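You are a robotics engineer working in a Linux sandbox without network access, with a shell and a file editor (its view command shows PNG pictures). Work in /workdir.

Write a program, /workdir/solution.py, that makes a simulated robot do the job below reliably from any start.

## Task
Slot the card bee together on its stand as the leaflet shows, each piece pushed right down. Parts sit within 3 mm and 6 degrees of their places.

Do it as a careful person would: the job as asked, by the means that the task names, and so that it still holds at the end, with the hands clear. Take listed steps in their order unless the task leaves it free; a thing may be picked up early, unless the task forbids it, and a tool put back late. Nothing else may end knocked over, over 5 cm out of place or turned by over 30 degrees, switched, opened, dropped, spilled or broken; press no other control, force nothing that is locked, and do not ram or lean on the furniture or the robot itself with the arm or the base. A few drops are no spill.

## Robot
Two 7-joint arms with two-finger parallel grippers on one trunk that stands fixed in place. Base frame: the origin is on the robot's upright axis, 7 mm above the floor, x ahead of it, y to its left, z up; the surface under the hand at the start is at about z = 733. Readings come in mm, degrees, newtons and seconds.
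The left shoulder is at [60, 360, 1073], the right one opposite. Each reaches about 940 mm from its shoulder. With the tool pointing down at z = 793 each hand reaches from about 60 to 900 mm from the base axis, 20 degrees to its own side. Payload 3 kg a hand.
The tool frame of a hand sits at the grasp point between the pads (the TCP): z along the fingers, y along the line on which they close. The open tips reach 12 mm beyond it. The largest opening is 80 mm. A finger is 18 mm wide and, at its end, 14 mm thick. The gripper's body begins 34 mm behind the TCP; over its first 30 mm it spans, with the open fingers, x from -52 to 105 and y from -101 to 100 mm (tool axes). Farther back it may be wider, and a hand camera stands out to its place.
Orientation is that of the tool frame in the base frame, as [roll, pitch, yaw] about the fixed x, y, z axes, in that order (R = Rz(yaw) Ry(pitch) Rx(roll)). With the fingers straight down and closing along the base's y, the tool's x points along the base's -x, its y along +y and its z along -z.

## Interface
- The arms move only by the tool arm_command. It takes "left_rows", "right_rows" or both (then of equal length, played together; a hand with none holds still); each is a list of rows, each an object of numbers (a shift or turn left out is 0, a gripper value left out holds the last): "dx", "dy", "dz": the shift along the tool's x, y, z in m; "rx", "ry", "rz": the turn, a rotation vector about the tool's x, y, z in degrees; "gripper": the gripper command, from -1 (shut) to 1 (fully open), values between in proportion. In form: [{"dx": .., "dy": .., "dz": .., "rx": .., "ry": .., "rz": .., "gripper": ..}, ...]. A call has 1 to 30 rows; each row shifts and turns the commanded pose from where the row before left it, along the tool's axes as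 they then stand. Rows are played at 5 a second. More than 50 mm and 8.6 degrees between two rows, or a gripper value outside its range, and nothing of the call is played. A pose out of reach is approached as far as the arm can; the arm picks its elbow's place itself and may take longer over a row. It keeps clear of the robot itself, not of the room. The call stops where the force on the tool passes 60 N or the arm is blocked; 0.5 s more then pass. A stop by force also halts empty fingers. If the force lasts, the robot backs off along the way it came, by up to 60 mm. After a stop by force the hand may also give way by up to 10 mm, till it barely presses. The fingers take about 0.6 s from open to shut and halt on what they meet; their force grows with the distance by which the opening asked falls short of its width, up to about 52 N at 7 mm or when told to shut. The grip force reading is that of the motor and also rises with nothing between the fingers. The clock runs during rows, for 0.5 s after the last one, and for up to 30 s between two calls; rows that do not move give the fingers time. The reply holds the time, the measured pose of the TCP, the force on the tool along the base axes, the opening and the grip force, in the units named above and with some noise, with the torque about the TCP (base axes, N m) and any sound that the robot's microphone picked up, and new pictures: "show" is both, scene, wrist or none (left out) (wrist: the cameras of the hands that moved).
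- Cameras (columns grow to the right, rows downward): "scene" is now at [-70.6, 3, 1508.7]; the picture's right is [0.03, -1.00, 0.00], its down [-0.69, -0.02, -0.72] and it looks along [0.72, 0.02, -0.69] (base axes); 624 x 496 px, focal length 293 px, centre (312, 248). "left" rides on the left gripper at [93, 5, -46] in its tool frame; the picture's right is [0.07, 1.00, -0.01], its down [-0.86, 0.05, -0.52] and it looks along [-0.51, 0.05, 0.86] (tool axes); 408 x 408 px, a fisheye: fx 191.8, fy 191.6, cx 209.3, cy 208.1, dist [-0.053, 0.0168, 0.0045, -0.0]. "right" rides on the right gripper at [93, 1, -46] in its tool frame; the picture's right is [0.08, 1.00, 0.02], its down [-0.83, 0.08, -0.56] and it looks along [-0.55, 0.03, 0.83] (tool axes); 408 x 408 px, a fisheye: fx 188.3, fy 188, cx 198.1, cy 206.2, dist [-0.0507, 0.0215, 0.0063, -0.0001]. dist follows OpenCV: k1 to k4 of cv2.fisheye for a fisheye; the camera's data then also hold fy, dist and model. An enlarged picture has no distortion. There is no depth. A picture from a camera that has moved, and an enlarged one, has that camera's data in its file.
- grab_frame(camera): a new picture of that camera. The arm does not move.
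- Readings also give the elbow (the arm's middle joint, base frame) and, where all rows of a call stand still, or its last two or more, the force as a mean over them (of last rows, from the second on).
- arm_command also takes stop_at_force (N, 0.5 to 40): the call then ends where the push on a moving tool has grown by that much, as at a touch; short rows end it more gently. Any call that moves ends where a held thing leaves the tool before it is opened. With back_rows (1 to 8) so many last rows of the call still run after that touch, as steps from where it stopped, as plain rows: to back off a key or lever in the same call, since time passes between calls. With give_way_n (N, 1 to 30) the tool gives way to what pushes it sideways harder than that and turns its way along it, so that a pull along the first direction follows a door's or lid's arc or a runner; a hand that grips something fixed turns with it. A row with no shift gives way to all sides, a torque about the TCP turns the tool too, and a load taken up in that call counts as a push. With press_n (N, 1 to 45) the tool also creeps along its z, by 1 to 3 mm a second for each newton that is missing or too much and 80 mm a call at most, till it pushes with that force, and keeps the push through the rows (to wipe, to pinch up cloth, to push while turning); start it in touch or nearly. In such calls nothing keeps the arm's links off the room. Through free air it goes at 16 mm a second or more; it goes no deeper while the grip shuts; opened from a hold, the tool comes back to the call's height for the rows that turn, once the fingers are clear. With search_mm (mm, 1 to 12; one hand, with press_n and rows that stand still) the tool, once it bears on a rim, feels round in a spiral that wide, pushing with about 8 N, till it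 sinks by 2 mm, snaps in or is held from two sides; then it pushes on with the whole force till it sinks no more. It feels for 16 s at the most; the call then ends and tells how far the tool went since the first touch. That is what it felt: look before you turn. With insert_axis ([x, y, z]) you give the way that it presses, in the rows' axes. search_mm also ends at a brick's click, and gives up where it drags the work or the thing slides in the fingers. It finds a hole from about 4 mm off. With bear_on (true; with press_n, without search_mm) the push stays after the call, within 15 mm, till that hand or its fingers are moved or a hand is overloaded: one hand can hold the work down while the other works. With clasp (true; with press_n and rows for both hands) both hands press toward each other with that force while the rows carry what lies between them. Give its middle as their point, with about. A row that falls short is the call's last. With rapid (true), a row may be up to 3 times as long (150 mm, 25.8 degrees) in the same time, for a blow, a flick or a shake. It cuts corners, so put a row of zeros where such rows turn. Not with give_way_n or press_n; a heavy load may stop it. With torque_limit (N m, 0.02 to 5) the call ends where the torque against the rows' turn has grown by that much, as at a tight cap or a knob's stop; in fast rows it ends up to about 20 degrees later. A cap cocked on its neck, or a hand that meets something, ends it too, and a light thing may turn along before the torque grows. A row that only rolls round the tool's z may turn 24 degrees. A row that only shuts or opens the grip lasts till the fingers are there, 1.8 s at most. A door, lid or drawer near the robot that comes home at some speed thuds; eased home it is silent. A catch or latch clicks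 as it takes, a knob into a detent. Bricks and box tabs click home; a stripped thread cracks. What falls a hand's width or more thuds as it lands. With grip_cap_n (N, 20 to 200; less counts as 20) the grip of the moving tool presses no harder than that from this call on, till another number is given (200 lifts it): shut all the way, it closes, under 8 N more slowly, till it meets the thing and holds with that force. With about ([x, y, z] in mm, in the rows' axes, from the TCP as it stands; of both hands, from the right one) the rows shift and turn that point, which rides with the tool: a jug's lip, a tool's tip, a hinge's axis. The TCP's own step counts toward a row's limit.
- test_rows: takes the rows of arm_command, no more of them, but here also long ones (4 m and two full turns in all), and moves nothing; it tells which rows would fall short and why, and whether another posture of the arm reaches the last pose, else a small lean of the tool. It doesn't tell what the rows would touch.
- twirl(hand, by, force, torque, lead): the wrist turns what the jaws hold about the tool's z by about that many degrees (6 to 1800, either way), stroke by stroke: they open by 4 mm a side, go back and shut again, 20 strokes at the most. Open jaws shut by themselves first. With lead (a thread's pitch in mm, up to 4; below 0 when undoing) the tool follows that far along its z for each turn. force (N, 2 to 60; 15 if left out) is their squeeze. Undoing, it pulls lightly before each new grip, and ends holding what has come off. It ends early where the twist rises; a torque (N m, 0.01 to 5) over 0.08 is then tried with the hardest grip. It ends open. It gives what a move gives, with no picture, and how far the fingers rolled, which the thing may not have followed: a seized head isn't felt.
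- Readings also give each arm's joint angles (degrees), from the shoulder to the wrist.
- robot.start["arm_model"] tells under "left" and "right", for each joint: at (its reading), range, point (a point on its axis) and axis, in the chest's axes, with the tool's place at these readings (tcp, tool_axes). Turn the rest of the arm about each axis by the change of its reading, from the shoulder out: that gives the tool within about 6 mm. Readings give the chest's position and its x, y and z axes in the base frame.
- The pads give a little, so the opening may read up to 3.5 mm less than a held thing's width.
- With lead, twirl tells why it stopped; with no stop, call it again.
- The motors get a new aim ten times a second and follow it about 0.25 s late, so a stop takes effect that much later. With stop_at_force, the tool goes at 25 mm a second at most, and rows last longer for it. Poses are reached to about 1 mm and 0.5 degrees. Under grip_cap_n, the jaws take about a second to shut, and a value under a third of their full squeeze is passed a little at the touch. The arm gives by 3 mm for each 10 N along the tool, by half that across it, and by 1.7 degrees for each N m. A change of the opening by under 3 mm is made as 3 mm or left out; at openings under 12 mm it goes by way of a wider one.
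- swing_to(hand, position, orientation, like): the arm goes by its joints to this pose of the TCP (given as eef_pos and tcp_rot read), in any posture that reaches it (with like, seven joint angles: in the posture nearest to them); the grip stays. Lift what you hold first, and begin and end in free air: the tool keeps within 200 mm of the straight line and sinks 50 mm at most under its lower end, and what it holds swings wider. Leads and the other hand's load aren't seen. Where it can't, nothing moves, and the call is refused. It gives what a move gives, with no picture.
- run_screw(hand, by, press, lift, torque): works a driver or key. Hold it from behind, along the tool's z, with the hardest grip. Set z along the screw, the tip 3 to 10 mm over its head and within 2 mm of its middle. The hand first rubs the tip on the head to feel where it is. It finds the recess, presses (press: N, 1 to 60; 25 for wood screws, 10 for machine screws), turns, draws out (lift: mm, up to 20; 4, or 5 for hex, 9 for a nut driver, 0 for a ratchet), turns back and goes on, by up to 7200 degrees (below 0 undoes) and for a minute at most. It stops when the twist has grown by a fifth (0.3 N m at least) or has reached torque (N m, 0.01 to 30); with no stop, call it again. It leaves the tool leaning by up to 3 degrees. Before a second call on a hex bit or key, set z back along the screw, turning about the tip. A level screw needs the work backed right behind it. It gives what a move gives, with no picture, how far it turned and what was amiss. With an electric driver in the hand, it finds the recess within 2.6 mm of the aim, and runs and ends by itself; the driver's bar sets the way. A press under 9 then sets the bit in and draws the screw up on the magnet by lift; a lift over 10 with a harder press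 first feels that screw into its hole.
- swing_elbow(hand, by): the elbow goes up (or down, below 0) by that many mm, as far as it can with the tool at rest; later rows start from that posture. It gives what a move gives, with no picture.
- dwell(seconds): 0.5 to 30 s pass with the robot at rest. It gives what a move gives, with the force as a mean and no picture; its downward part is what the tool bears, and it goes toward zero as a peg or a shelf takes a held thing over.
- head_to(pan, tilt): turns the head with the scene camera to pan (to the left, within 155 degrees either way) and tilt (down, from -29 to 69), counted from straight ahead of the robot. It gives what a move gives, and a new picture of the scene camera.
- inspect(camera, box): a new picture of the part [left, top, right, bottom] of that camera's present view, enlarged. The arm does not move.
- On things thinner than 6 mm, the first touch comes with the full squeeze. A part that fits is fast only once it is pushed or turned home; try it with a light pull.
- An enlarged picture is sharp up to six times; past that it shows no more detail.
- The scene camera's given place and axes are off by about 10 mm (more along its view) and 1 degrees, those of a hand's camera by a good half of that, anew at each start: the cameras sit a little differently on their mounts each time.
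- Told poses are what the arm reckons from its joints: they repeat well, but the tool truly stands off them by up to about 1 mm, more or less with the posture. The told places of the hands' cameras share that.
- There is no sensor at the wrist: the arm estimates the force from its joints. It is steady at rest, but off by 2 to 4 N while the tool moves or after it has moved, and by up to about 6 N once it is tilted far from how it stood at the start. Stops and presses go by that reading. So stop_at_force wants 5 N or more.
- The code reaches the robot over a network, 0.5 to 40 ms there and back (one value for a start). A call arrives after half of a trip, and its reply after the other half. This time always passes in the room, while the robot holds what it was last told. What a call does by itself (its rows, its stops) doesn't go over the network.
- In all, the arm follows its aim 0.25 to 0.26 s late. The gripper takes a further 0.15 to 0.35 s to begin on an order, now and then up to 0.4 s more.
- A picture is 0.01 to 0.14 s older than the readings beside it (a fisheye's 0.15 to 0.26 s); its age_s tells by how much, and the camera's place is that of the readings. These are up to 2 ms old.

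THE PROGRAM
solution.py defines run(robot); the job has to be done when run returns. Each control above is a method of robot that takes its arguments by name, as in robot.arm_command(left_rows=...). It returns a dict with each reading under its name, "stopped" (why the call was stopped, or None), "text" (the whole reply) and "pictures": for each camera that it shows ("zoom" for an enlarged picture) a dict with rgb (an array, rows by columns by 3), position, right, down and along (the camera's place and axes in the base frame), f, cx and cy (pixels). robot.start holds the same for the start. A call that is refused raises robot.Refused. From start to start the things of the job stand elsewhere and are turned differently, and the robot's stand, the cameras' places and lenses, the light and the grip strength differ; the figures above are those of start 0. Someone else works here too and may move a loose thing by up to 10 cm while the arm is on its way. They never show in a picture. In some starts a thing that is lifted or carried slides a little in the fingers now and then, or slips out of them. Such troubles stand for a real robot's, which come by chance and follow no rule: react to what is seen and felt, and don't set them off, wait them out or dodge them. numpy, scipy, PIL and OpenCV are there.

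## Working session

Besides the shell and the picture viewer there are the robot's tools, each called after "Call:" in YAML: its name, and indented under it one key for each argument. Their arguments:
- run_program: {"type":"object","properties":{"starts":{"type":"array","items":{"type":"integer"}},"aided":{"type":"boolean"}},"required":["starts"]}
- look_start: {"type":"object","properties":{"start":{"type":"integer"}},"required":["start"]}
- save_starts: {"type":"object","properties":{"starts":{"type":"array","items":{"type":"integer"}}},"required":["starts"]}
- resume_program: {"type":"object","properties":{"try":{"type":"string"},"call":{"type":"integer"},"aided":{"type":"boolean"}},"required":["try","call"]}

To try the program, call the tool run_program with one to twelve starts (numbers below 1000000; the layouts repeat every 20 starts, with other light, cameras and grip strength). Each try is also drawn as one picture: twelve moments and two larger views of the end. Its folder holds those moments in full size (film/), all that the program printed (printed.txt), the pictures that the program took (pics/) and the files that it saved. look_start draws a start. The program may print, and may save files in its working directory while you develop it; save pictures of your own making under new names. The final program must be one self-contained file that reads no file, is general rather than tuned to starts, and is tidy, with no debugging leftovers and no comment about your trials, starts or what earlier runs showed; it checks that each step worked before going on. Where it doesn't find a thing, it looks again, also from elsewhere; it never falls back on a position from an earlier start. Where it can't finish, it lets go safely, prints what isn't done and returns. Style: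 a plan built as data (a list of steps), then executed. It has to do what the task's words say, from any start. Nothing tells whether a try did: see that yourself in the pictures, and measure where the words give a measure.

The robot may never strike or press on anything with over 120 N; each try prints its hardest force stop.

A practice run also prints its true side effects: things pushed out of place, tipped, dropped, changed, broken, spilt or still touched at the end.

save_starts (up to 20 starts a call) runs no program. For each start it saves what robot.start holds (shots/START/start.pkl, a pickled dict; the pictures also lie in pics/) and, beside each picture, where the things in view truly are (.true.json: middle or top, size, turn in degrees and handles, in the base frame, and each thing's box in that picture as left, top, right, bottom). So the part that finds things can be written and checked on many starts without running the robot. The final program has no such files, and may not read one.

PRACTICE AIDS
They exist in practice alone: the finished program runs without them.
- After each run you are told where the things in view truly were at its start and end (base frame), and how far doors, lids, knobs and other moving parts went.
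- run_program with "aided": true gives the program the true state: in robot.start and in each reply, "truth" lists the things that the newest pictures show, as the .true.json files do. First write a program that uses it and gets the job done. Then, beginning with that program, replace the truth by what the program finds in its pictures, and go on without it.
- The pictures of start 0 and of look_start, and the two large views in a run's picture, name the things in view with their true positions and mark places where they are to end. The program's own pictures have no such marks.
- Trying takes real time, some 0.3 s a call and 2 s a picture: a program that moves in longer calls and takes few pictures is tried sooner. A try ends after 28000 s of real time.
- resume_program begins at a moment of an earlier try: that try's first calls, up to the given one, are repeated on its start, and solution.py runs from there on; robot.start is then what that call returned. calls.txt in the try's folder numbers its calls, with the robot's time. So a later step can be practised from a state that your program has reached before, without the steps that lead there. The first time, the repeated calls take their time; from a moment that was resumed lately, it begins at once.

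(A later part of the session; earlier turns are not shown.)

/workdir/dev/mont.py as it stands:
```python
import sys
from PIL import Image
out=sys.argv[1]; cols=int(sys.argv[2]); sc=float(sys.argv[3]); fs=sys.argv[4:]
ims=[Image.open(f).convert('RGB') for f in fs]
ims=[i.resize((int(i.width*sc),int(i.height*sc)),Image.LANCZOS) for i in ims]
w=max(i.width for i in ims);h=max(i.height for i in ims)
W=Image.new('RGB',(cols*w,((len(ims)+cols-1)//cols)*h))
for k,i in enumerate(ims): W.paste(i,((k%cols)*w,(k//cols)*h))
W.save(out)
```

```bash
cd /workdir && sed -n 255,410p src/e_handling.py
```

```text
            things = [rack if thing is self.rack else thing for thing in self.things]
            fit([(rack, view)], {pivot: (1.5, 1.5, 1.5, 3, 3, 2)}, things, 8)
            merits.append(agreement(rack, [view], things))
        DEBUG('drawn', np.round(merits, 2).tolist(), views=[view])
        return merits[0] >= merits[1]

    def lift(self, piece):
        """Lifts the piece that has just been gripped clear of what it stood in."""
        arm, start, foot = self.arm, self.arm.tool.pose, piece.outside((0, 0, piece.shape.low[2] + 6))
        on_rack = self.rack.distance(piece.skin).min() < 3
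        hold_down = self.is_wedged(piece) and next(self.presses_beside(), None)
        if hold_down:
            self.pull_off(piece, *hold_down)
        elif on_rack:
            self.square_to_holder(piece, foot)
        arm.rise(max(0, start[2, 3] + LIFT - arm.tool.place[2]), pace=5)
        if on_rack and not self.rack_stayed(foot, (arm.tool.place[2] - start[2, 3]) * UP):
            arm.move(start, pace=2, stop_at_force=8)
            arm.grip(PICK_OPENING)
            raise Trouble(f"the {piece.shape.name} sticks in the rack")

    def carry(self, piece, end):
        """Takes the held piece to the tool pose `end`: clear of everything, low and over bare table where it can."""
        arm, start = self.arm, self.arm.tool.pose
        places = [start[:3, 3]]
        for heading in hand_heading(start) + np.arange(0, 360, 45):
            line = start[:3, 3] + np.outer(np.arange(10, 400, 10), towards(heading))
            places.append(line[np.argmax(self.off_work(line) > 45)])
        places += [self.rack.outside((BOARD.high + 50) * (x, y, 0)) for x in (-1, 1) for y in (-1, 1)]
        beside = [self.stand.outside(towards(heading) * (195, 125, 0)) for heading in range(0, 360, 45)]
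        lifts = [shift(*place[:2] - start[:2, 3], lift) @ start for place in places for lift in (0, 25, 50, 85)]
        turned = [shift(*place[:2] - end[:2, 3], height - end[2, 3]) @ end for place in places[1:] + beside
                  for height in (start[2, 3], start[2, 3] + 85, end[2, 3])]

        def toll(spots):
            return (1 + (spots[..., 2] - self.table.place[2]) / 50 + 9 * (self.inland(spots) < 90)
                    + 8 * (self.off_work(spots) < 25))

        way = self.way_through(lifts + turned + [end], moved(np.linalg.inv(arm.tool.pose), piece.skin[::2]),
                               self.others(piece) + [self.slab] + self.helper.parts[:3], toll,
                               lambda distance: np.minimum(1.5 + distance / 20, 7))
        DEBUG('route', way and [(pose[:3, 3] - self.table.place).round().tolist() for pose in way])
        if way is None:
            high = self.table.place[2] + 260
            way = [start, *(shift(z=high - pose[2, 3]) @ pose for pose in (start, end)), end]
        arm.go(*way[1:], pace=22, twist=6)

    # -- sliding things

    def stroke(self, way, opening, depth, pace=5.0, widen=0.0):
        """Lowers the finger tips till they touch, aims `depth` below the touch, and follows the way.

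        What they press on is set going and let go gently, for the sake of what stands on it."""
        arm = self.arm
        arm.grip(opening)
        self.travel(arm, way[0] @ shift(z=-100))
        height = self.touch_down(arm, way[0])
        level, limit = shift(z=0 if height is None else height - depth), 35 if depth > 0 else 15
        for first, last in itertools.pairwise(way):
            onset = [first] * 4 + poses_along(first, last, 0.25, 90)[:32] if depth > 0 else []
            if not arm.move(*level @ [first, *onset, last], pace=pace, twist=pace / 2, stop_at_force=limit):
                break
        DEBUG('stroke', arm.name, way[0][:3, 3], round(hand_heading(way[0])), round(hand_tilt(way[0])), round(opening), height and round(height, 1), step_between(level @ way[-1], arm.tool.pose)[:3], arm.force)
        arm.grip(min(opening + widen, 80))
        arm.move(shift(z=depth + 5) @ arm.tool.pose, pace=0.25 if depth > 0 else 1.5)
        arm.go(arm.tool.pose @ shift(z=-100), pace=20)

    def presses_on_rack(self):
        """Tool poses and openings for sliding the rack: upright on its left edge, or leaning on its front one."""
        left, front = (heading_of(-self.rack.pose[:, axis]) for axis in (0, 1))
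        for opening in (60, 44, 34, 26):
            yield pressing(self.rack.outside((-137, opening / 2 - 106, 8)), left, 0), opening
        for x, lean in itertools.product((52, 7, -38), (-10, -15, -20)):
            yield pressing(self.rack.outside((x, -114, 8)), front, lean), 76

    def slide_rack(self, slide, upright, pace):
        """Slides the rack by pressing on it. An upright hand does it more smoothly, but needs more room."""
        stock = self.riders(self.rack)[1:]

        def merit(option):
            way, opening = option
            room = min(*self.hand_clearance(way[:1], opening, stock),
                       *self.hand_clearance(way, opening, self.others(self.rack)))
            return all(map(self.arm.reaches, way)), room > 0.5, (hand_tilt(way[0]) < 5) == upright, round(room)

        options = [([press, shift(*slide) @ press], opening) for press, opening in self.presses_on_rack()]
        DEBUG('slide', slide, max(map(merit, options)))
        self.stroke(*max(options, key=merit), 5.5, pace)
        self.rack.local = shift(*slide) @ self.rack.local
        self.park(self.arm)
        self.refind(self.rack)

    def widen_gap(self, piece):
        """Slides the rack aside if the piece has fallen between it and the bee."""
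        slide = np.array([0.0, 100, 0])
        between = 0 < self.off_rack(piece.middle) < 170 and self.rack.inside(piece.middle)[0] > 100
        possible = self.arm.side > 0 and self.inland(self.rack.skin + slide).min() > 30
        if between and possible:
            self.slide_rack(slide, upright=True, pace=1.2)
        return between and possible

    # -- a piece that lies

    def sight_lying(self, piece):
        """Measures a piece that lies on the table near the hand."""
        near_bee = self.off_bee(piece.middle) < 160
        self.arm.go(shift(z=120 * near_bee) @ self.arm.tool.pose,
                    pointing_down(piece.middle + (115 + 120 * near_bee) * UP, hand_heading(self.arm.tool.pose)))
        view = self.look(self.arm, piece.middle, piece.shape.radius + 45)
        before = piece.pose  # DEBUG
        if self.try_poses(piece, [view], [piece.pose], 4 * IN_PLANE) < 0.85:
            self.find(piece, [view], scatter(piece.pose, (40, 0, 40, 0, 180, 0), 10000), 4 * IN_PLANE)
            self.find_turn(piece, [view], 2 * IN_PLANE)
        DEBUG('lying', step_between(before, piece.pose)[::2], round(self.belief(piece, [view]), 2), views=[view], extra=[self.slab])
        if self.belief(piece, [view]) < SEEN:
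            raise Trouble(f"the {piece.shape.name} did not slide along")
        return view

    def push(self, piece, motions, exact=False):
        """Pushes a lying piece along an arc, by the first of the motions for which there is a cradle and room."""
        cradles, others = Cradles(piece), self.others(piece)
        for motion in motions:
            twist = logm(motion).real
            length = norm(moved(twist, piece.middle))
            arc = expm(np.linspace(0, twist, 4 * int(max(length / 60, abs(twist[1, 0]) * 6) + 1) + 1))
            inland, room = self.inland(swept(arc, [piece.middle])), self.clearance(piece.skin[::2], arc, others)
            if (length < 0.5 or inland.min() < min(inland[0], inland[-1], 45) - 1
                    or (room < np.minimum(room[0] - 0.5 + np.linspace(0, length / 20, len(arc)), 8)).any()):
                continue
            for (clear, bearing, opening), flip in itertools.product(cradles.suiting(twist, exact), (0, 180)):
                way = [clear, *arc @ bearing, motion @ clear] @ turn("z", flip)
                if (all(map(self.arm.reaches, way)) and self.hand_clearance(way[:1], opening, self.things)[0] > 1.2
                        and self.hand_clearance(way[-1:], opening + 16, others)[0] > 2.5
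                        and self.hand_clearance(way, opening, others).min() > 2.5):
                    DEBUG('push', piece.shape.name, piece.middle, moved(motion, piece.middle), round(np.degrees(twist[1, 0])))
                    self.stroke([way[0], *way[1::4], way[-1]], opening, SKIM, widen=16)
                    piece.put(motion @ piece.pose, self.table)
                    return self.sight_lying(piece)
        return None

    def legs_towards(self, piece, goal):
        """Motions of a lying piece that bring it nearer to a pose, by way of bare table; the best first."""
        def toll(spots):
            return (1 + np.interp(self.off_work(spots), (0, 40, piece.shape.radius + 50), (60, 4, 0))
                    + np.interp(self.inland(spots), (0, 45, 90), (60, 4, 0))
                    + np.interp(self.arm.distance_to(spots), (320, 385, REACH - 100, REACH), (30, 0, 0, 10)))

        star = [length * towards(heading) for length in (45, 100, 170, 260) for heading in range(0, 360, 12)]
        spots = np.vstack([piece.middle, moved(goal, piece.shape.middle * self.size.value), piece.middle + star])
        costs = fares(spots, toll)
        left = dijkstra(costs, indices=1)
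        swing = wrapped(heading_of(goal[:, 2]) - heading_of(piece.pose[:, 2]))
        legs = [(left[index] + 2 * abs(wrapped(swing - part)), index, part) for index in range(1, len(spots))
                for part in {np.clip(swing, -100, 100), swing / 2, 0, -35, 35}
                if abs(part) / SHARPEST_TURN + 8 < norm(spots[index] - spots[0]) < 300
                and (index == 1 or self.inland(spots[index]) > 45)]
```

```bash
cd /workdir && cat src/f_job.py
```

```text
# ---------------------------------------------------------------------------- building the bee

# A place in the bee: the kind of piece, the kind it is slotted onto, and where and how turned it sits there.
Joint = namedtuple("Joint", "shape host x z heading")
MIDDLE = Joint(LARGE_DISC, BODY, 0, 0, 90)
NEAT, PASSABLE = 0.6, 0.9
BEE_HEADING = -65.0
WEDGED_ROOM = 100.0  # at a wedged piece the hand leans this far back, to let the other one hold the rack
BEE_OUTLINE = np.array([(-103, 0, 0), (99, 0, 0), *itertools.product((-72, 72), (-22, 22), [0]),
                        *itertools.product(range(-72, 73, 24), (-45, 45), [0])])


class Builder(Handler):
    """The steps of the job."""

    def __init__(self, robot):
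        super().__init__(robot)
        self.site, self.stand_set = None, False
        self.vantage = Frame()
        self.mounted, self.done = {}, set()

    def do(self, step):
        step.action(self, *filter(None, [step.joint]))
        self.done.add(step)

    def has_done(self, step):
        return step in self.done and (step.joint is None or step.joint in self.mounted)

    # -- setting out the work

    @property
    def rack_drawn(self):
        return self.rack.local[:3, 3] - self.rack_home

    def best_layout(self):
        """How far to slide the rack, and a site for the stand, so that all is in reach and has room."""
        outline = BEE_OUTLINE * self.size.value
        sites = self.table.pose @ table_poses(range(320, 760, 10), range(-400, 200, 10), [BEE_HEADING])
        outlines = swept(sites, outline)
        usable = ((self.arm.distance_to(outlines[:, 2:]).max(axis=1) < REACH)
                  & (self.off_rack(outlines + self.rack_drawn).min(axis=1) > 15))
        sites = self.stand.pose[None] if self.stand_set else sites[usable]
        outlines = swept(sites, outline)
        leaning = [WEDGED_ROOM * (piece in self.things and self.is_wedged(piece)) for piece in self.pieces]
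        holders = self.rack.outside([(x, y + 10 + more, 0) for (_, x, y, *_), more in zip(STOCK, leaning)])
        options = []
        for slide in itertools.product(range(0, -200, -20), range(0, 440, 20), [0]):
            if self.arm.distance_to(holders + slide).max() < REACH:
                gaps, *on_return = (self.off_rack(outlines - stage).min(axis=1)
                                    for stage in np.linspace(slide, -self.rack_drawn, 6))
                costs = (np.maximum(0, 260 - self.inland(sites[:, :3, 3])) + np.maximum(0, 130 - gaps)
                         + 999 * (gaps < 85) + 999 * (sites[:, 1, 3] > self.rack.place[1] + slide[1] - 250)
                         + (80 + 0.15 * norm(slide)) * any(slide) + 4 * np.clip(20 - np.min(on_return, axis=0), 0, 40)
                         + 3 * max(0, self.arm.distance_to(holders + slide).max() - REACH + 15))
                options.append((costs.min(), slide, np.argmin(costs)))
        cost, slide, index = min(options, default=(999, 0, 0))
        if cost >= 999:
            raise Trouble("there is no room to build")
        return np.array(slide), sites[index]

    def make_room(self):
        """Slides the rack if its pieces are out of reach or leave no good site for the stand."""
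        self.park(self.helper)
        for upright in (True, True, False):
            slide, self.site = self.best_layout()
            if not slide.any():
                return
            self.slide_rack(slide, upright, pace=1.2)
        raise Trouble("the rack does not slide")

    def return_rack(self):
        """Slides the rack back to where it stood, as far as it keeps clear of the bee."""
        def cost(slide):
            gaps = self.off_rack(self.stand.outside(BEE_OUTLINE) - np.linspace(0, slide, 20)[:, None]).min(axis=1)
            return norm(self.rack_drawn + slide) + np.interp(gaps[1:].min(), (4, 12, 25), (999, 20, 0)) * slide.any()

        for upright in (True, True, False, False):
            slide = min(np.array(list(itertools.product(range(-80, 240, 8), range(-480, 80, 8), [0]))), key=cost)
            if norm(slide) < 15 or norm(self.rack_drawn) < 35:
                break
            self.park(self.helper)
            self.slide_rack(slide, upright, pace=5)
        if norm(self.rack_drawn) > 50:
            print("Not done: the rack is not all the way back")

    def set_stand(self):
        """Carries the stand by its block to the site."""
        arm, site = self.helper, self.site
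        if self.stand.pose[:3, 0] @ site[:3, 0] < 0:
            self.stand.local = self.stand.local @ turn("z", 180)
        holds = [pointing_down((0, 0, 32 * self.size.value - 1), side) for side in (0, 180)]
        hold = min(holds, key=lambda hold: max(abs(arm.wrist_turn(pose @ hold)) for pose in (self.stand.pose, site)))
        self.park(self.arm)
        arm.grip(55)
        self.travel(arm, shift(z=70) @ self.stand.pose @ hold)
        view = self.look(arm, self.stand.middle, 75)
        self.fit([self.stand], [view], {self.stand: 2 * ON_TABLE, view.stance: ARM_ERROR}, 6)
        if self.belief(self.stand, [view]) < SEEN:
            raise Trouble("the stand is not where it was")
        if not arm.move(self.stand.pose @ hold, pace=5, stop_at_force=10):
            raise Trouble("the fingers met something above the stand")
        arm.grip(0, grip_cap_n=25)
        if not 20 < arm.opening < 34:
            raise Trouble("the stand's block is not between the fingers")
        halfway = poses_along(self.stand.pose, site, norm(site[:3, 3] - self.stand.place) / 2 + 1, 360)[0]
        lack = max(0, 100 - self.off_rack(np.linspace(self.stand.place, site[:3, 3], 9)[2:]).min())
        detour = shift(*2 * lack * self.rack.pose[:3, 0]) @ halfway
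        carried = (arm.move(shift(z=4) @ arm.tool.pose, pace=2)
                   and arm.move(*(shift(z=4) @ pose @ hold for pose in (detour, site)), pace=20, twist=5))
        arm.move(shift(z=(site @ hold)[2, 3] - arm.tool.place[2]) @ arm.tool.pose, pace=2, stop_at_force=10)
        stood = arm.tool.pose @ np.linalg.inv(hold)
        self.stand.local = shift(*stood[:2, 3]) @ turn("z", heading_of(stood[:, 0]))
        self.let_go_of_stand()
        if not carried:
            raise Trouble("the stand did not get to its site")
        self.stand_set = True
        self.post_helper()

    def let_go_of_stand(self):
        """Opens the fingers and wipes them down the block, till it is seen not to cling to a pad."""
        arm, pose = self.helper, self.helper.tool.pose
        for depth in (3.5, 8, 8):
            arm.grip(36)
            arm.move(shift(z=-depth) @ pose, pace=0.8, stop_at_force=6)
            arm.grip(80)
            view = self.look(arm, self.stand.middle, 75)
            belief = self.try_poses(self.stand, [view], [self.stand.pose], 2 * ON_TABLE)
            DEBUG('let go', belief, self.stand.inside(arm.tool.place), views=[view])
            if belief > SEEN:
                return

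    def post_helper(self):
        """Puts the right hand where its camera sees the faces of all the bee's pieces."""
        aim = self.stand.place + 75 * UP
        post = max((self.lookout(self.helper, aim, heading_of(self.stand.pose[:, 0]) + angle, 420, 0.55, -25)
                    for angle in (-45, -37, -30, 30, -60)), key=self.helper.reaches)
        if np.abs(step_between(self.helper.tool.pose, post)).max() > 40:
            self.helper.grip(80)
            self.travel(self.helper, post)
            self.vantage = Frame()
            view = self.watch(self.stand.place + 45 * UP)
            self.fit(self.riders(self.stand), [view], {self.vantage: 3 * ARM_ERROR, self.stand: ON_TABLE}, 10, 600)
            DEBUG('post', self.vantage.place, self.belief(self.stand, [view]), views=[view])
            if self.belief(self.stand, [view]) < SEEN:
                raise Trouble("the stand is not where it was")

    def watch(self, target):
        view = self.look(self.helper, target, 95)
        view.stance = self.vantage
        return view

    # -- slotting a piece in

    def host_of(self, joint):
        return next(part for part in (self.stand, *self.mounted.values()) if part.shape is joint.host)

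    def seats_of(self, joint):
        """Where the joint's piece belongs; all but the body are the same either way round."""
        seat = self.host_of(joint).pose @ shift(*np.multiply((joint.x, 0, joint.z), self.size.value))
        return [seat @ turn("z", joint.heading + flip) for flip in ((0,) if joint.shape is BODY else (0, 180))]

    def seat_of(self, joint, piece):
        return max(self.seats_of(joint), key=lambda seat: seat[:3, 0] @ piece.pose[:3, 0])

    def misfit(self, joint, piece):
        return step_between(self.seat_of(joint, piece), piece.pose)

    def lead_of(self, joint):
        """How far above its seat the piece begins to enter."""
        skin = joint.host.skin
        mouth = skin[norm(skin[:, :2] - (joint.x, 0)) < 7, 2].max()
        return (mouth - joint.z - joint.shape.low[2]) * self.size.value

    def is_in_slot(self, joint, piece):
        miss = self.misfit(joint, piece)
        return (piece in self.things and norm(miss[:2]) < 10 and norm(miss[3:]) < 25
                and abs(miss[2]) < self.lead_of(joint) - 5)

    def error_of(self, joint):
        """What share of the tolerance the mounted piece uses up; a wing also answers for its disc."""
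        miss = self.misfit(joint, self.mounted[joint])
        return max(norm(miss[:2]) / 3, miss[2] / 2.2, norm(miss[3:]) / 6, joint.shape is WING and self.error_of(MIDDLE))

    def sight_joint(self, joint, piece):
        """Measures the held piece against its slot, with the cameras of both hands."""
        host = self.host_of(joint)
        mouth = self.seat_of(joint, piece)[:3, 3] + (self.lead_of(joint) + piece.shape.low[2] * self.size.value) * UP
        views = [self.watch(mouth), self.look(self.arm, mouth, 75)]
        bee = [part for part in self.things if host.rides_on(part)]
        held_as = piece.local
        b = [self.stand.pose, piece.local, host.local, self.vantage.place]  # DEBUG
        self.fit(self.riders(self.stand), views, {self.stand: 2 * ON_TABLE, self.vantage: ARM_ERROR}, 7, 400)
        if self.try_poses(piece, views[:1], [piece.pose], 4 * IN_PLANE) < SURE:
            self.find(piece, views[:1], scatter(piece.pose, 20 * IN_PLANE, 5000), 3 * IN_PLANE)
        self.fit(bee + [piece], views, {**{part: PLAY for part in bee}, self.stand: (1, 1, 0.3, 0, 0, 0.5),
                                        piece: (1, 0.2, 1, 0.4, 1, 0.4), self.vantage: ARM_ERROR}, 2.5, 100)
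        DEBUG('sight', step_between(b[0], self.stand.pose), step_between(b[1], piece.local), step_between(b[2], host.local), self.vantage.place - b[3], [round(self.belief(p, [v]), 2) for p in (host, piece) for v in views], views=views)
        for part in (host, piece):
            if self.belief(part, views) < 0.6:
                piece.local = held_as
                raise Trouble(f"the {part.shape.name} is not where it should be")

    def above_seat(self, joint, piece, height):
        return self.seat_of(joint, piece) @ shift(z=height) @ np.linalg.inv(piece.local)

    def bring(self, joint, piece):
        """Carries the held piece to above its slot, clear of what is built so far."""
        def merit(tool):
            return (self.arm.reaches(tool), self.merit_of(piece, tool, CARD) > -np.inf,
                    min(norm(wrist_of(tool) - wrist_of(self.helper.tool.pose)), 240), -tool[0, 0])

        top = max(thing.skin[:, 2].max() for thing in self.riders(self.stand))
        seats = self.seats_of(joint)
        tool = max((seat @ np.linalg.inv(piece.local) for seat in seats), key=merit)
        self.carry(piece, shift(z=top + 22 - seats[0][2, 3] - piece.shape.low[2] * self.size.value) @ tool)
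        self.sight_joint(joint, piece)
        self.arm.go(self.above_seat(joint, piece, self.misfit(joint, piece)[2]), pace=8, twist=4)

    def slot_in(self, joint, piece):
        """Lowers the held piece into its slot; where it catches, it is drawn out and measured anew."""
        arm, lead = self.arm, self.lead_of(joint)
        for _ in range(5):
            arm.move(self.above_seat(joint, piece, lead + 4), pace=5, stop_at_force=8)
            self.check_grip(piece)
            self.sight_joint(joint, piece)
            arm.settle(self.above_seat(joint, piece, lead + 2))
            if arm.move(self.above_seat(joint, piece, lead - 10), pace=2, stop_at_force=7) and self.sink(joint, piece):
                return
        raise Trouble(f"the {piece.shape.name} does not go into its slot")

    def sink(self, joint, piece):
        """Slides the held piece down its slot till it is nearly home; False if it catches on the way."""
        self.arm.move(self.above_seat(joint, piece, 2.5), pace=4, twist=2, stop_at_force=9)
        self.check_grip(piece)
        DEBUG('sink', self.misfit(joint, piece))
        return self.misfit(joint, piece)[2] < 6

    def check_grip(self, piece):
        if not self.holding():
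            raise Trouble(f"the {piece.shape.name} slipped out of the fingers")

    def push_home(self, joint, piece):
        """Pushes the held piece right down in its slot and lets go of it."""
        arm = self.arm
        if joint.shape is WING:  # the disc has play, and the wing draws it square
            self.mounted[MIDDLE].put(self.seat_of(MIDDLE, self.mounted[MIDDLE]), self.host_of(MIDDLE))
        arm.settle(self.above_seat(joint, piece, 1.5), (0.4, 0.3, 1.0))
        arm.move(self.above_seat(joint, piece, -1.2), pace=1.5, stop_at_force=8)
        DEBUG('home', self.misfit(joint, piece), arm.force, arm.opening)
        self.check_grip(piece)
        piece.put(piece.pose, self.host_of(joint))
        self.mounted[joint] = piece
        arm.grip(RELEASE_OPENING)
        arm.go(arm.tool.pose @ shift(z=-26), pace=4)

    def sight_bee(self, views, pieces):
        bee = self.riders(self.stand)
        stances = {view.stance: ARM_ERROR for view in views[:-1]}
        self.fit(bee, views, {self.stand: 1.5 * ON_TABLE, **stances}, 5, 200)
        for piece in pieces:
            self.fit(self.riders(piece), views, {piece: (1, 1, 2, 2, 2, 4)}, 6, 400)
        self.fit(bee, views, {**{part: PLAY for part in bee}, self.stand: (1, 1, 0.3, 0, 0, 0.5), **stances}, 2, 1)

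    def true_up(self, joint):
        """Looks whether the piece sits right down and square, and sets it right if not."""
        piece = self.mounted[joint]
        for tries_left in (3, 2, 1, 0):
            pose = min((piece.pose @ hold for hold in self.holds_on(piece, [0])),
                       key=lambda pose: (not self.arm.reaches(pose), pose[0, 0]))
            own = self.look_aslant(piece, pose)
            views = [self.watch(piece.middle), own]
            self.sight_bee(views, [piece.parent] * (joint.shape is WING) + [piece])
            DEBUG('seated', self.misfit(joint, piece), joint.shape is WING and self.misfit(MIDDLE, piece.parent), [round(self.belief(p, views), 2) for p in self.riders(self.stand)], views=views)
            if self.belief(piece, views) < 0.55:
                self.lose(piece)
                raise Trouble(f"the {piece.shape.name} is not in its place")
            hold = self.best_hold(piece, [self.seat_of(joint, piece)]) if tries_left else None
            if self.error_of(joint) < (PASSABLE if hold is None else NEAT):
                return
            if hold is None:
                raise Trouble(f"the {piece.shape.name} does not sit true")
            self.take(piece, hold)
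            del self.mounted[joint]
            if not self.sink(joint, piece):
                self.slot_in(joint, piece)
            self.push_home(joint, piece)

    def piece_for(self, joint):
        """The piece to use: the one in hand, one that has fallen on or by the bee, else the handiest."""
        spare = [piece for piece in self.pieces if piece.shape is joint.shape and piece not in self.mounted.values()]
        return max(spare, key=lambda piece: (
            piece is self.held, piece in self.things, self.is_in_slot(joint, piece), self.off_bee(piece.middle) < 0,
            self.best_hold(piece, self.seats_of(joint)) is not None))

    def mount(self, joint):
        piece = self.mounted.get(joint) or self.piece_for(joint)
        self.post_helper()
        if piece is not self.held and self.is_in_slot(joint, piece):
            piece.put(piece.pose, self.host_of(joint))
            self.mounted[joint] = piece
        else:
            if piece is not self.held:
                if piece.parent is self.rack and self.arm.distance_to(piece.middle) > REACH + 12:
                    self.make_room()
                self.fetch(piece, self.seats_of(joint))
                self.post_helper()
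            if not self.mounted and norm(self.stand.place - self.site[:3, 3]) > 30:
                self.set_stand()
            self.bring(joint, piece)
            self.slot_in(joint, piece)
            self.push_home(joint, piece)
        self.true_up(joint)

    def inspect_bee(self):
        """Looks the whole bee over from three sides and sets right what has shifted."""
        self.post_helper()
        for limit in (NEAT, PASSABLE, PASSABLE):
            aim = self.host_of(MIDDLE).middle + 15 * UP
            views = [self.look_from(self.arm, aim, heading, 260, 125) for heading in (95, 165)]
            views.insert(0, self.watch(aim))
            self.sight_bee(views, [piece for piece in self.mounted.values() if piece.shape is not BODY])
            for joint, piece in self.mounted.items():  # DEBUG
                DEBUG('  bee', piece.shape.name, self.misfit(joint, piece), round(self.belief(piece, views), 2))
            DEBUG('inspected', views=views)
            if min(self.belief(piece, views) for piece in self.mounted.values()) < 0.55:
                raise Trouble("a piece of the bee is not in its place")
            crooked = [joint for joint, piece in self.mounted.items()
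                       if self.error_of(joint) > limit and not (joint is MIDDLE and self.riders(piece)[1:])]
            if not crooked:
                return
            for joint in crooked:
                self.true_up(joint)
        raise Trouble("the bee does not sit true")

    # -- after a mishap

    def lose(self, piece):
        for rider in self.riders(piece):
            super().lose(rider)
        self.mounted = {joint: piece for joint, piece in self.mounted.items() if piece in self.things}

    def back_off(self):
        """Frees both hands from the work; a piece that is still held stays in the fingers."""
        self.arm.play([{}])
        if self.held and self.is_wedged(self.held):
            self.arm.grip(PICK_OPENING)
        if self.helper.opening > 1:
            self.helper.grip(80)
        for piece in self.pieces:
            if piece.parent is self.helper.tool or (piece is self.held and not self.holding()):
                self.lose(piece)
        for arm in (self.helper, self.arm):
            if arm.tool.place[2] < self.table.place[2] + 200:
                way = -arm.tool.pose[:3, 2] + (UP if self.held else 0)
                arm.move(shift(*45 * unit(way)) @ arm.tool.pose, pace=6)
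            if hand_tilt(arm.tool.pose) > 70:
                arm.move(*self.raising(arm.tool.pose, 120), pace=20, twist=6)
            if arm is self.helper and norm(arm.tool.place - self.arm.tool.place) < 200:
                arm.move(arm.tool.pose @ shift(z=-150), pace=20)

    def recover(self):
        self.back_off()
        self.take_stock()

    def clear_hands(self):
        self.back_off()
        if self.held:
            self.lay_down(self.held)
        self.park_both()


Step = namedtuple("Step", "title action joint", defaults=[None])
PLAN = [
    Step("find the things", Builder.survey),
    Step("bring the rack within reach", Builder.make_room),
    Step("set out the stand", Builder.set_stand),
    Step("body into the stand", Builder.mount, Joint(BODY, STAND, 12, 75, 0)),
    Step("large disc onto the middle", Builder.mount, MIDDLE),
    Step("front yellow disc", Builder.mount, Joint(YELLOW_DISC, BODY, -24, 0, 90)),
    Step("rear yellow disc", Builder.mount, Joint(YELLOW_DISC, BODY, 24, 0, 90)),
    Step("front small disc", Builder.mount, Joint(SMALL_DISC, BODY, -48, 0, 90)),
    Step("rear small disc", Builder.mount, Joint(SMALL_DISC, BODY, 48, 0, 90)),
    Step("feelers onto the head", Builder.mount, Joint(FEELERS, BODY, -88, 12, 90)),
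    Step("check what the wings will cover", Builder.inspect_bee),
    Step("far wing", Builder.mount, Joint(WING, LARGE_DISC, 17, 22, 90)),
    Step("near wing", Builder.mount, Joint(WING, LARGE_DISC, -17, 22, 90)),
    Step("slide the rack back", Builder.return_rack),
    Step("check the whole bee", Builder.inspect_bee),
    Step("hands clear", Builder.clear_hands),
]
TRIES = 15


def execute(plan, builder):
    """Works through the plan and returns the steps that are left undone.

    After a mishap everything is found again, and a piece that has come out of its place is mounted anew."""
    failures, troubled = Counter(), False
    while True:
        undone = [step for step in plan if not builder.has_done(step)]
        if not undone or failures[undone[0]] >= TRIES:
            return undone
        step = undone[0]
        try:
            STEP(builder, step.title, builder.done, troubled)
            if troubled and builder.done:
                builder.recover()
            else:
                builder.do(step)
            troubled = False
        except Exception as trouble:  # a refused call, or a fit with no result, is a mishap like any other
            print(f"{step.title}: {trouble}")
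            DEBUG('TROUBLE', trouble if isinstance(trouble, Trouble) else traceback.format_exc())
            failures[step] += 1
            troubled = True


def run(robot):
    builder = Builder(robot)
    undone = execute(PLAN, builder)
    if undone:
        print("Not done:", "; ".join(step.title for step in undone[:-1] or undone))
        try:
            builder.clear_hands()
        except (Trouble, robot.Refused) as trouble:
            print("The hands could not be cleared:", trouble)
```

```bash
cd /workdir && cat dev/ed.py && grep -n "def way_through" -A45 src/d_scene.py && grep -n "def travel" -A40 src/d_scene.py && grep -n "def gets_to" -A12 src/d_scene.py && grep -n "reaches" src/*.py
```

```text
def sub(p,*pairs):
    p='/workdir/src/'+p if '/' not in p else p
    s=open(p).read()
    for a,b in zip(pairs[::2],pairs[1::2]):
        if isinstance(a,tuple):
            i=s.index(a[0]); j=s.index(a[1],i) if a[1] else len(s); s=s[:i]+b+s[j:]
        else:
            assert a in s,(p,a)
            s=s.replace(a,b)
    open(p,'w').write(s)
478:    def way_through(self, stops, load, things, toll, room):
479-        """The cheapest clear way from the first tool pose to the last by way of some others, or None.
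480-
481-        `load` holds points that go with the tool, `toll` prices the places that they pass, and
482-        `room` tells for each distance from the start how far they have to keep from the things."""
483-        stops = [stops[0], *filter(self.arm.reaches, stops[1:-1]), stops[-1]]
484-
485-        def is_clear(poses):
486-            poses = np.array([self.arm.within_reach(pose) for pose in poses])
487-            return self.is_clear(poses, load, things, room(norm((poses - stops[0])[:, :3, 3])))
488-
489-        turns = np.array([self.arm.wrist_turn(pose) for pose in stops])
490-        costs = fares(swept(stops, load).mean(axis=1), toll) + np.abs(turns[:, None] - turns) / 4
491-        costs[:, ~is_clear(stops)] = 0
492-        passed = set()
493-        for _ in range(120):
494-            before = dijkstra(costs, indices=0, return_predecessors=True)[1]
495-            way = [len(stops) - 1]
496-            while way[0] > 0:
497-                way.insert(0, before[way[0]])
498-            if way[0] < 0:
499-                return None
500-            for first, last in itertools.pairwise(way):
501-                if (first, last) in passed or is_clear(self.arm.poses_between(stops[first], stops[last], 7, 4)).all():
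502-                    passed.add((first, last))
503-                else:
504-                    costs[first, last] = 0
505-                    break
506-            else:
507-                return [stops[index] for index in way]
508-        return None
509-
510-    def off_rack(self, points):
511-        """How far outside the rack's board the points lie, seen from above."""
512-        return outward(np.abs(self.rack.inside(points)[..., :2]) - BOARD.high[:2]) * self.size.value
513-
514-    def off_bee(self, points):
515-        """How far outside the room taken by the stand and the bee the points lie, seen from above."""
516-        return outward(np.abs(self.stand.inside(points)[..., :2]) - (103, 45)) * self.size.value
517-
518-    def off_work(self, points):
519-        return np.minimum(self.off_rack(points), self.off_bee(points))
520-
521-    def inland(self, points):
522-        """How far inside the table's front and left edges the points lie."""
523-        return (self.slab.inside(points)[..., :2] * (1, -1)).min(axis=-1)
94:    def travel(self, arm, pose):
95-        """Takes a hand to a pose, over the top of everything."""
96-        height = max(self.table.place[2] + 235, min(arm.tool.place[2], pose[2, 3]))
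97-        up, over = (shift(z=max(0, height - end[2, 3])) @ end for end in (arm.tool.pose, pose))
98-        if arm.move(up, over):
99-            arm.straighten(over)
100-        if norm(arm.tool.place - over[:3, 3]) > 25:
101-            raise Trouble(f"the {arm.name} arm did not get to its aim")
102-        arm.go(over, pose)
103-
104-    def park(self, arm):
105-        """Takes a hand out of the way; one that may hold something stays over the table."""
106-        laden = arm is self.arm and arm.opening < 60
107-        pose = pointing_down(self.bay + 235 * UP if laden else (500, 620 * arm.side, 1000), 180)
108-        if np.abs(step_between(arm.tool.pose, pose)).max() > 10:
109-            self.travel(arm, pose)
110-
111-    def park_both(self):
112-        self.park(self.helper)
113-        self.park(self.arm)
114-
115-    def touch_down(self, arm, pose):
116-        """Lowers the finger tips gently through a pose; returns how far above it they met something, or None."""
117-        arm.go(pose @ shift(z=-30), shift(z=10) @ pose, pace=15)
118-        untouched = arm.move(shift(z=-9) @ pose, pace=0.8, stop_at_force=6)
119-        return None if untouched else arm.tool.place[2] - pose[2, 3]
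120-
121-    def lookout(self, arm, target, heading, distance, slope=1.4, lean=0):
122-        """The tool pose from which the hand's camera looks down on the target from `heading`."""
123-        eye = target + distance * unit(towards(heading) + slope * UP)
124-        return pointing_down(eye, heading) @ turn("y", lean) @ shift(*-arm.camera_in_tool[:3, 3])
125-
126-    def look_from(self, arm, target, heading, distance, radius):
127-        self.travel(arm, self.lookout(arm, target, heading, distance))
128-        return self.look(arm, target, radius)
129-
130-    def look_round(self, target, radius):
131-        """Views of a place from the head, and from two sides by the nearer hand."""
132-        arm = self.helper if self.held else min(self.arms, key=lambda arm: arm.distance_to(target))
133-        headings = [heading for heading in range(60, 301, 10) if arm.reaches(self.lookout(arm, target, heading, 320))]
134-        views, middle = [self.look(None, target, radius)], 180 + next(self.swerves)
468:    def gets_to(self, pose, things):
469-        """Whether the working arm reaches the pose with its wrist clear of the things."""
470-        return (self.arm.reaches(pose)
471-                and self.clearance(self.arm.wrist_axle(pose), [np.eye(4)], things, WRIST_RADIUS)[0] >= WRIST_RADIUS)
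472-
473-    def is_clear(self, poses, load, things, needed):
474-        """At which of the tool poses the hand and the points of its load keep far enough from the things."""
475-        return ((self.clearance(load, poses, things) > needed)
476-                & (self.hand_clearance(poses, 2 * CARD, things) > np.maximum(needed - 1.5, 0)))
477-
478-    def way_through(self, stops, load, things, toll, room):
479-        """The cheapest clear way from the first tool pose to the last by way of some others, or None.
480-
src/c_robot.py:167:    def reaches(self, pose):
src/d_scene.py:133:        headings = [heading for heading in range(60, 301, 10) if arm.reaches(self.lookout(arm, target, heading, 320))]
src/d_scene.py:469:        """Whether the working arm reaches the pose with its wrist clear of the things."""
src/d_scene.py:470:        return (self.arm.reaches(pose)
src/d_scene.py:483:        stops = [stops[0], *filter(self.arm.reaches, stops[1:-1]), stops[-1]]
src/e_handling.py:210:                if (self.helper.reaches(press) and self.hand_clearance(way, 0, things).min() > 5
src/e_handling.py:338:            return all(map(self.arm.reaches, way)), room > 0.5, (hand_tilt(way[0]) < 5) == upright, round(room)
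src/e_handling.py:386:                if (all(map(self.arm.reaches, way)) and self.hand_clearance(way[:1], opening, self.things)[0] > 1.2
src/f_job.py:138:                    for angle in (-45, -37, -30, 30, -60)), key=self.helper.reaches)
src/f_job.py:211:            return (self.arm.reaches(tool), self.merit_of(piece, tool, CARD) > -np.inf,
src/f_job.py:271:                       key=lambda pose: (not self.arm.reaches(pose), pose[0, 0]))
```

```bash
cd /workdir && ls runs | tail -20; grep -h "route" runs/095_start1106/printed.txt | head -20; grep -h "route" runs/095_start1100/printed.txt | head -20
```

```text
087_start1104
087_start1105
087_start1106
087_start1107
087_start1108
087_start1109
088_start1103
088_start1107
089_start1103
090_start1107
091_start1103
092_start1103
093_start1103
094_start1103
095_start1100
095_start1102
095_start1103
095_start1104
095_start1106
095_start1107
```

```bash
cd /workdir && cat dev/lg.sh; sh dev/lg.sh 095_start1106 | grep -n "route\|STEP\|TROUBLE" | head -40; echo; sh dev/lg.sh 095_start1100 | grep -n "route" | head -40
```

```text
#!/bin/sh
# brief log: lg.sh RUN [from-call] [to-call]
grep -vE "sight \[|seated|home |take |  bee |route|changed by|straighten|odds|=====.*[^)]$| post " /workdir/runs/$1/log.txt | awk -F'|' -v a=${2:-0} -v b=${3:-99999} '$1>=a && $1<=b' | sed 's/; the commanded pose[^[]*/ /; s/stops so far: [0-9]*, the hardest at//; s/  */ /g; s/\.0,/,/g' | cut -c1-180
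15:145|399s TROUBLE the left arm was stopped on its way
59:377|690s TROUBLE the left arm was stopped on its way
68:454|815s TROUBLE the large black disc was not found
76:522|929s TROUBLE the large black disc was not found
84:590|1025s TROUBLE the large black disc was not found
94:674|1215s TROUBLE there is no room for the fingers at the large black disc
101:734|1317s TROUBLE the large black disc was not found
108:797|1416s TROUBLE the large black disc was not found
115:857|1509s TROUBLE the large black disc was not found
122:921|1603s TROUBLE the large black disc was not found
130:992|1717s TROUBLE the large black disc was not found
138:1064|1829s TROUBLE the large black disc was not found
146:1134|1934s TROUBLE the large black disc was not found
154:1201|2045s TROUBLE the large black disc was not found
162:1272|2167s TROUBLE the large black disc was not found
```

```bash
cd /workdir && grep -h "route" runs/095_start1106/log.txt | cut -c1-220 | head -10; echo; grep -h "route" runs/095_start1100/log.txt | cut -c1-220| head -20; sh dev/lg.sh 095_start1106 365 380; cat dev/x_inject.py
```

```text
104|350s route [[803.0, 348.0, 111.0], [803.0, 348.0, 136.0], [724.0, -6.0, 196.0], [610.0, -59.0, 137.0]]
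143|394s route [[621.0, 375.0, 103.0], [524.0, 353.0, 103.0], [582.0, 97.0, 103.0], [632.0, 104.0, 103.0], [724.0, -6.0, 188.0], [616.0, -70.0, 197.0]]
376|686s route [[506.0, 676.0, 112.0], [472.0, 29.0, 112.0], [497.0, -112.0, 196.0], [616.0, -70.0, 196.0]]

79|169s route [[774.0, 153.0, 108.0], [813.0, 223.0, 108.0], [781.0, 326.0, 108.0], [573.0, 266.0, 131.0], [478.0, 240.0, 108.0], [576.0, -104.0, 108.0], [492.0, -191.0, 131.0]]
180|274s route [[609.0, 149.0, 99.0], [513.0, 122.0, 99.0], [541.0, 27.0, 99.0], [576.0, -103.0, 124.0], [498.0, -200.0, 187.0]]
216|314s route [[600.0, 104.0, 84.0], [524.0, 82.0, 84.0], [575.0, -103.0, 134.0], [472.0, -188.0, 183.0]]
283|383s route [[625.0, 23.0, 84.0], [548.0, 0.0, 84.0], [578.0, -104.0, 169.0], [506.0, -172.0, 183.0]]
554|716s route [[348.0, 601.0, 95.0], [357.0, 598.0, 95.0], [514.0, -38.0, 95.0], [579.0, -103.0, 145.0], [502.0, -174.0, 185.0]]
790|976s route [[352.0, 605.0, 95.0], [361.0, 602.0, 95.0], [578.0, -104.0, 95.0], [600.0, -142.0, 180.0], [520.0, -216.0, 183.0]]
835|1026s route [[578.0, 185.0, 75.0], [502.0, 162.0, 75.0], [521.0, 80.0, 75.0], [577.0, -103.0, 160.0], [495.0, -151.0, 174.0]]
872|1072s route [[621.0, 52.0, 73.0], [535.0, 28.0, 73.0], [578.0, -104.0, 98.0], [535.0, -235.0, 172.0]]
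930|1151s route [[398.0, 551.0, 235.0], [478.0, 238.0, 180.0], [478.0, -119.0, 180.0]]
1015|1238s route [[688.0, 197.0, 100.0], [660.0, 293.0, 100.0], [477.0, 239.0, 100.0], [560.0, -40.0, 100.0], [580.0, -103.0, 150.0], [515.0, -197.0, 220.0]]
1081|1307s route [[710.0, 122.0, 100.0], [516.0, -40.0, 100.0], [579.0, -104.0, 150.0], [515.0, -196.0, 220.0]]
1284|1557s route [[367.0, 594.0, 110.0], [579.0, -103.0, 110.0], [515.0, -197.0, 220.0]]
1706|2163s route [[357.0, 593.0, 109.0], [516.0, -40.0, 109.0], [587.0, -105.0, 194.0], [485.0, -210.0, 246.0]]
377|690s ! arm_command {} left joints allow a turn about the tool's z of: [300, -70.0] stopped in row 13 (left hand): the held thing left the tool [491.9, 409.3, 850.8] [3.9, 1.1, 
377|690s TROUBLE the left arm was stopped on its way
377|690s ===== large disc onto the middle (recover)
379|692s ! arm_command {} left joints allow a turn about the tool's z of: [250, -70.0] heard: thud, thud [492.2, 409.2, 896.0] [0.1, 0.5, -1.9] 0.0
HAZARD=1/260
def MAIN(robot):
    rnd=np.random.default_rng(int(abs(sum(robot.start['left_eef_pos']))*10)+SEED)
    play=Arm.play
    def faulty(s,rows,**o):
        b=G.b
        if b and s.name=='left' and b.held and 'dx' in rows[0] and getattr(b.held,'drops',0)<1:
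            hit=np.flatnonzero(rnd.random(min(len(rows),27))<HAZARD*(8 if b.held.shape is FEELERS else 1.5)*(3 if len(rows)>12 and not o else 1))
            if len(hit):
                k=hit[0]; b.held.drops=1
                play(s,rows[:k]+[dict(rows[k],gripper=-0.7)]+rows[k+1:k+3]); play(s,[{'gripper':-1}])
                DEBUG('INJECT',b.held.shape.name,s.tool.place-b.table.place,'rack',b.off_rack(s.tool.place).round(),'bee',b.off_bee(s.tool.place).round(),s.opening)
                return False
        return play(s,rows,**o)
    Arm.play=faulty
    _run(robot)
SEED=0
```

```bash
cd /workdir && ls runs/087_start1104 runs/087_start1104/film && python dev/mont.py tmp/m.png 3 0.8 $(for s in 1100 1101 1102 1104 1105 1106; do ls runs/087_start$s/pics/000_scene.png; done)
```

```text
runs/087_start1104:
calls.txt
film
film.png
pics
printed.txt
solution.py

runs/087_start1104/film:
00_0s.png
01_22s.png
02_51s.png
03_104s.png
04_138s.png
05_188s.png
06_254s.png
07_318s.png
08_394s.png
09_486s.png
10_600s.png
11_734s.png
```

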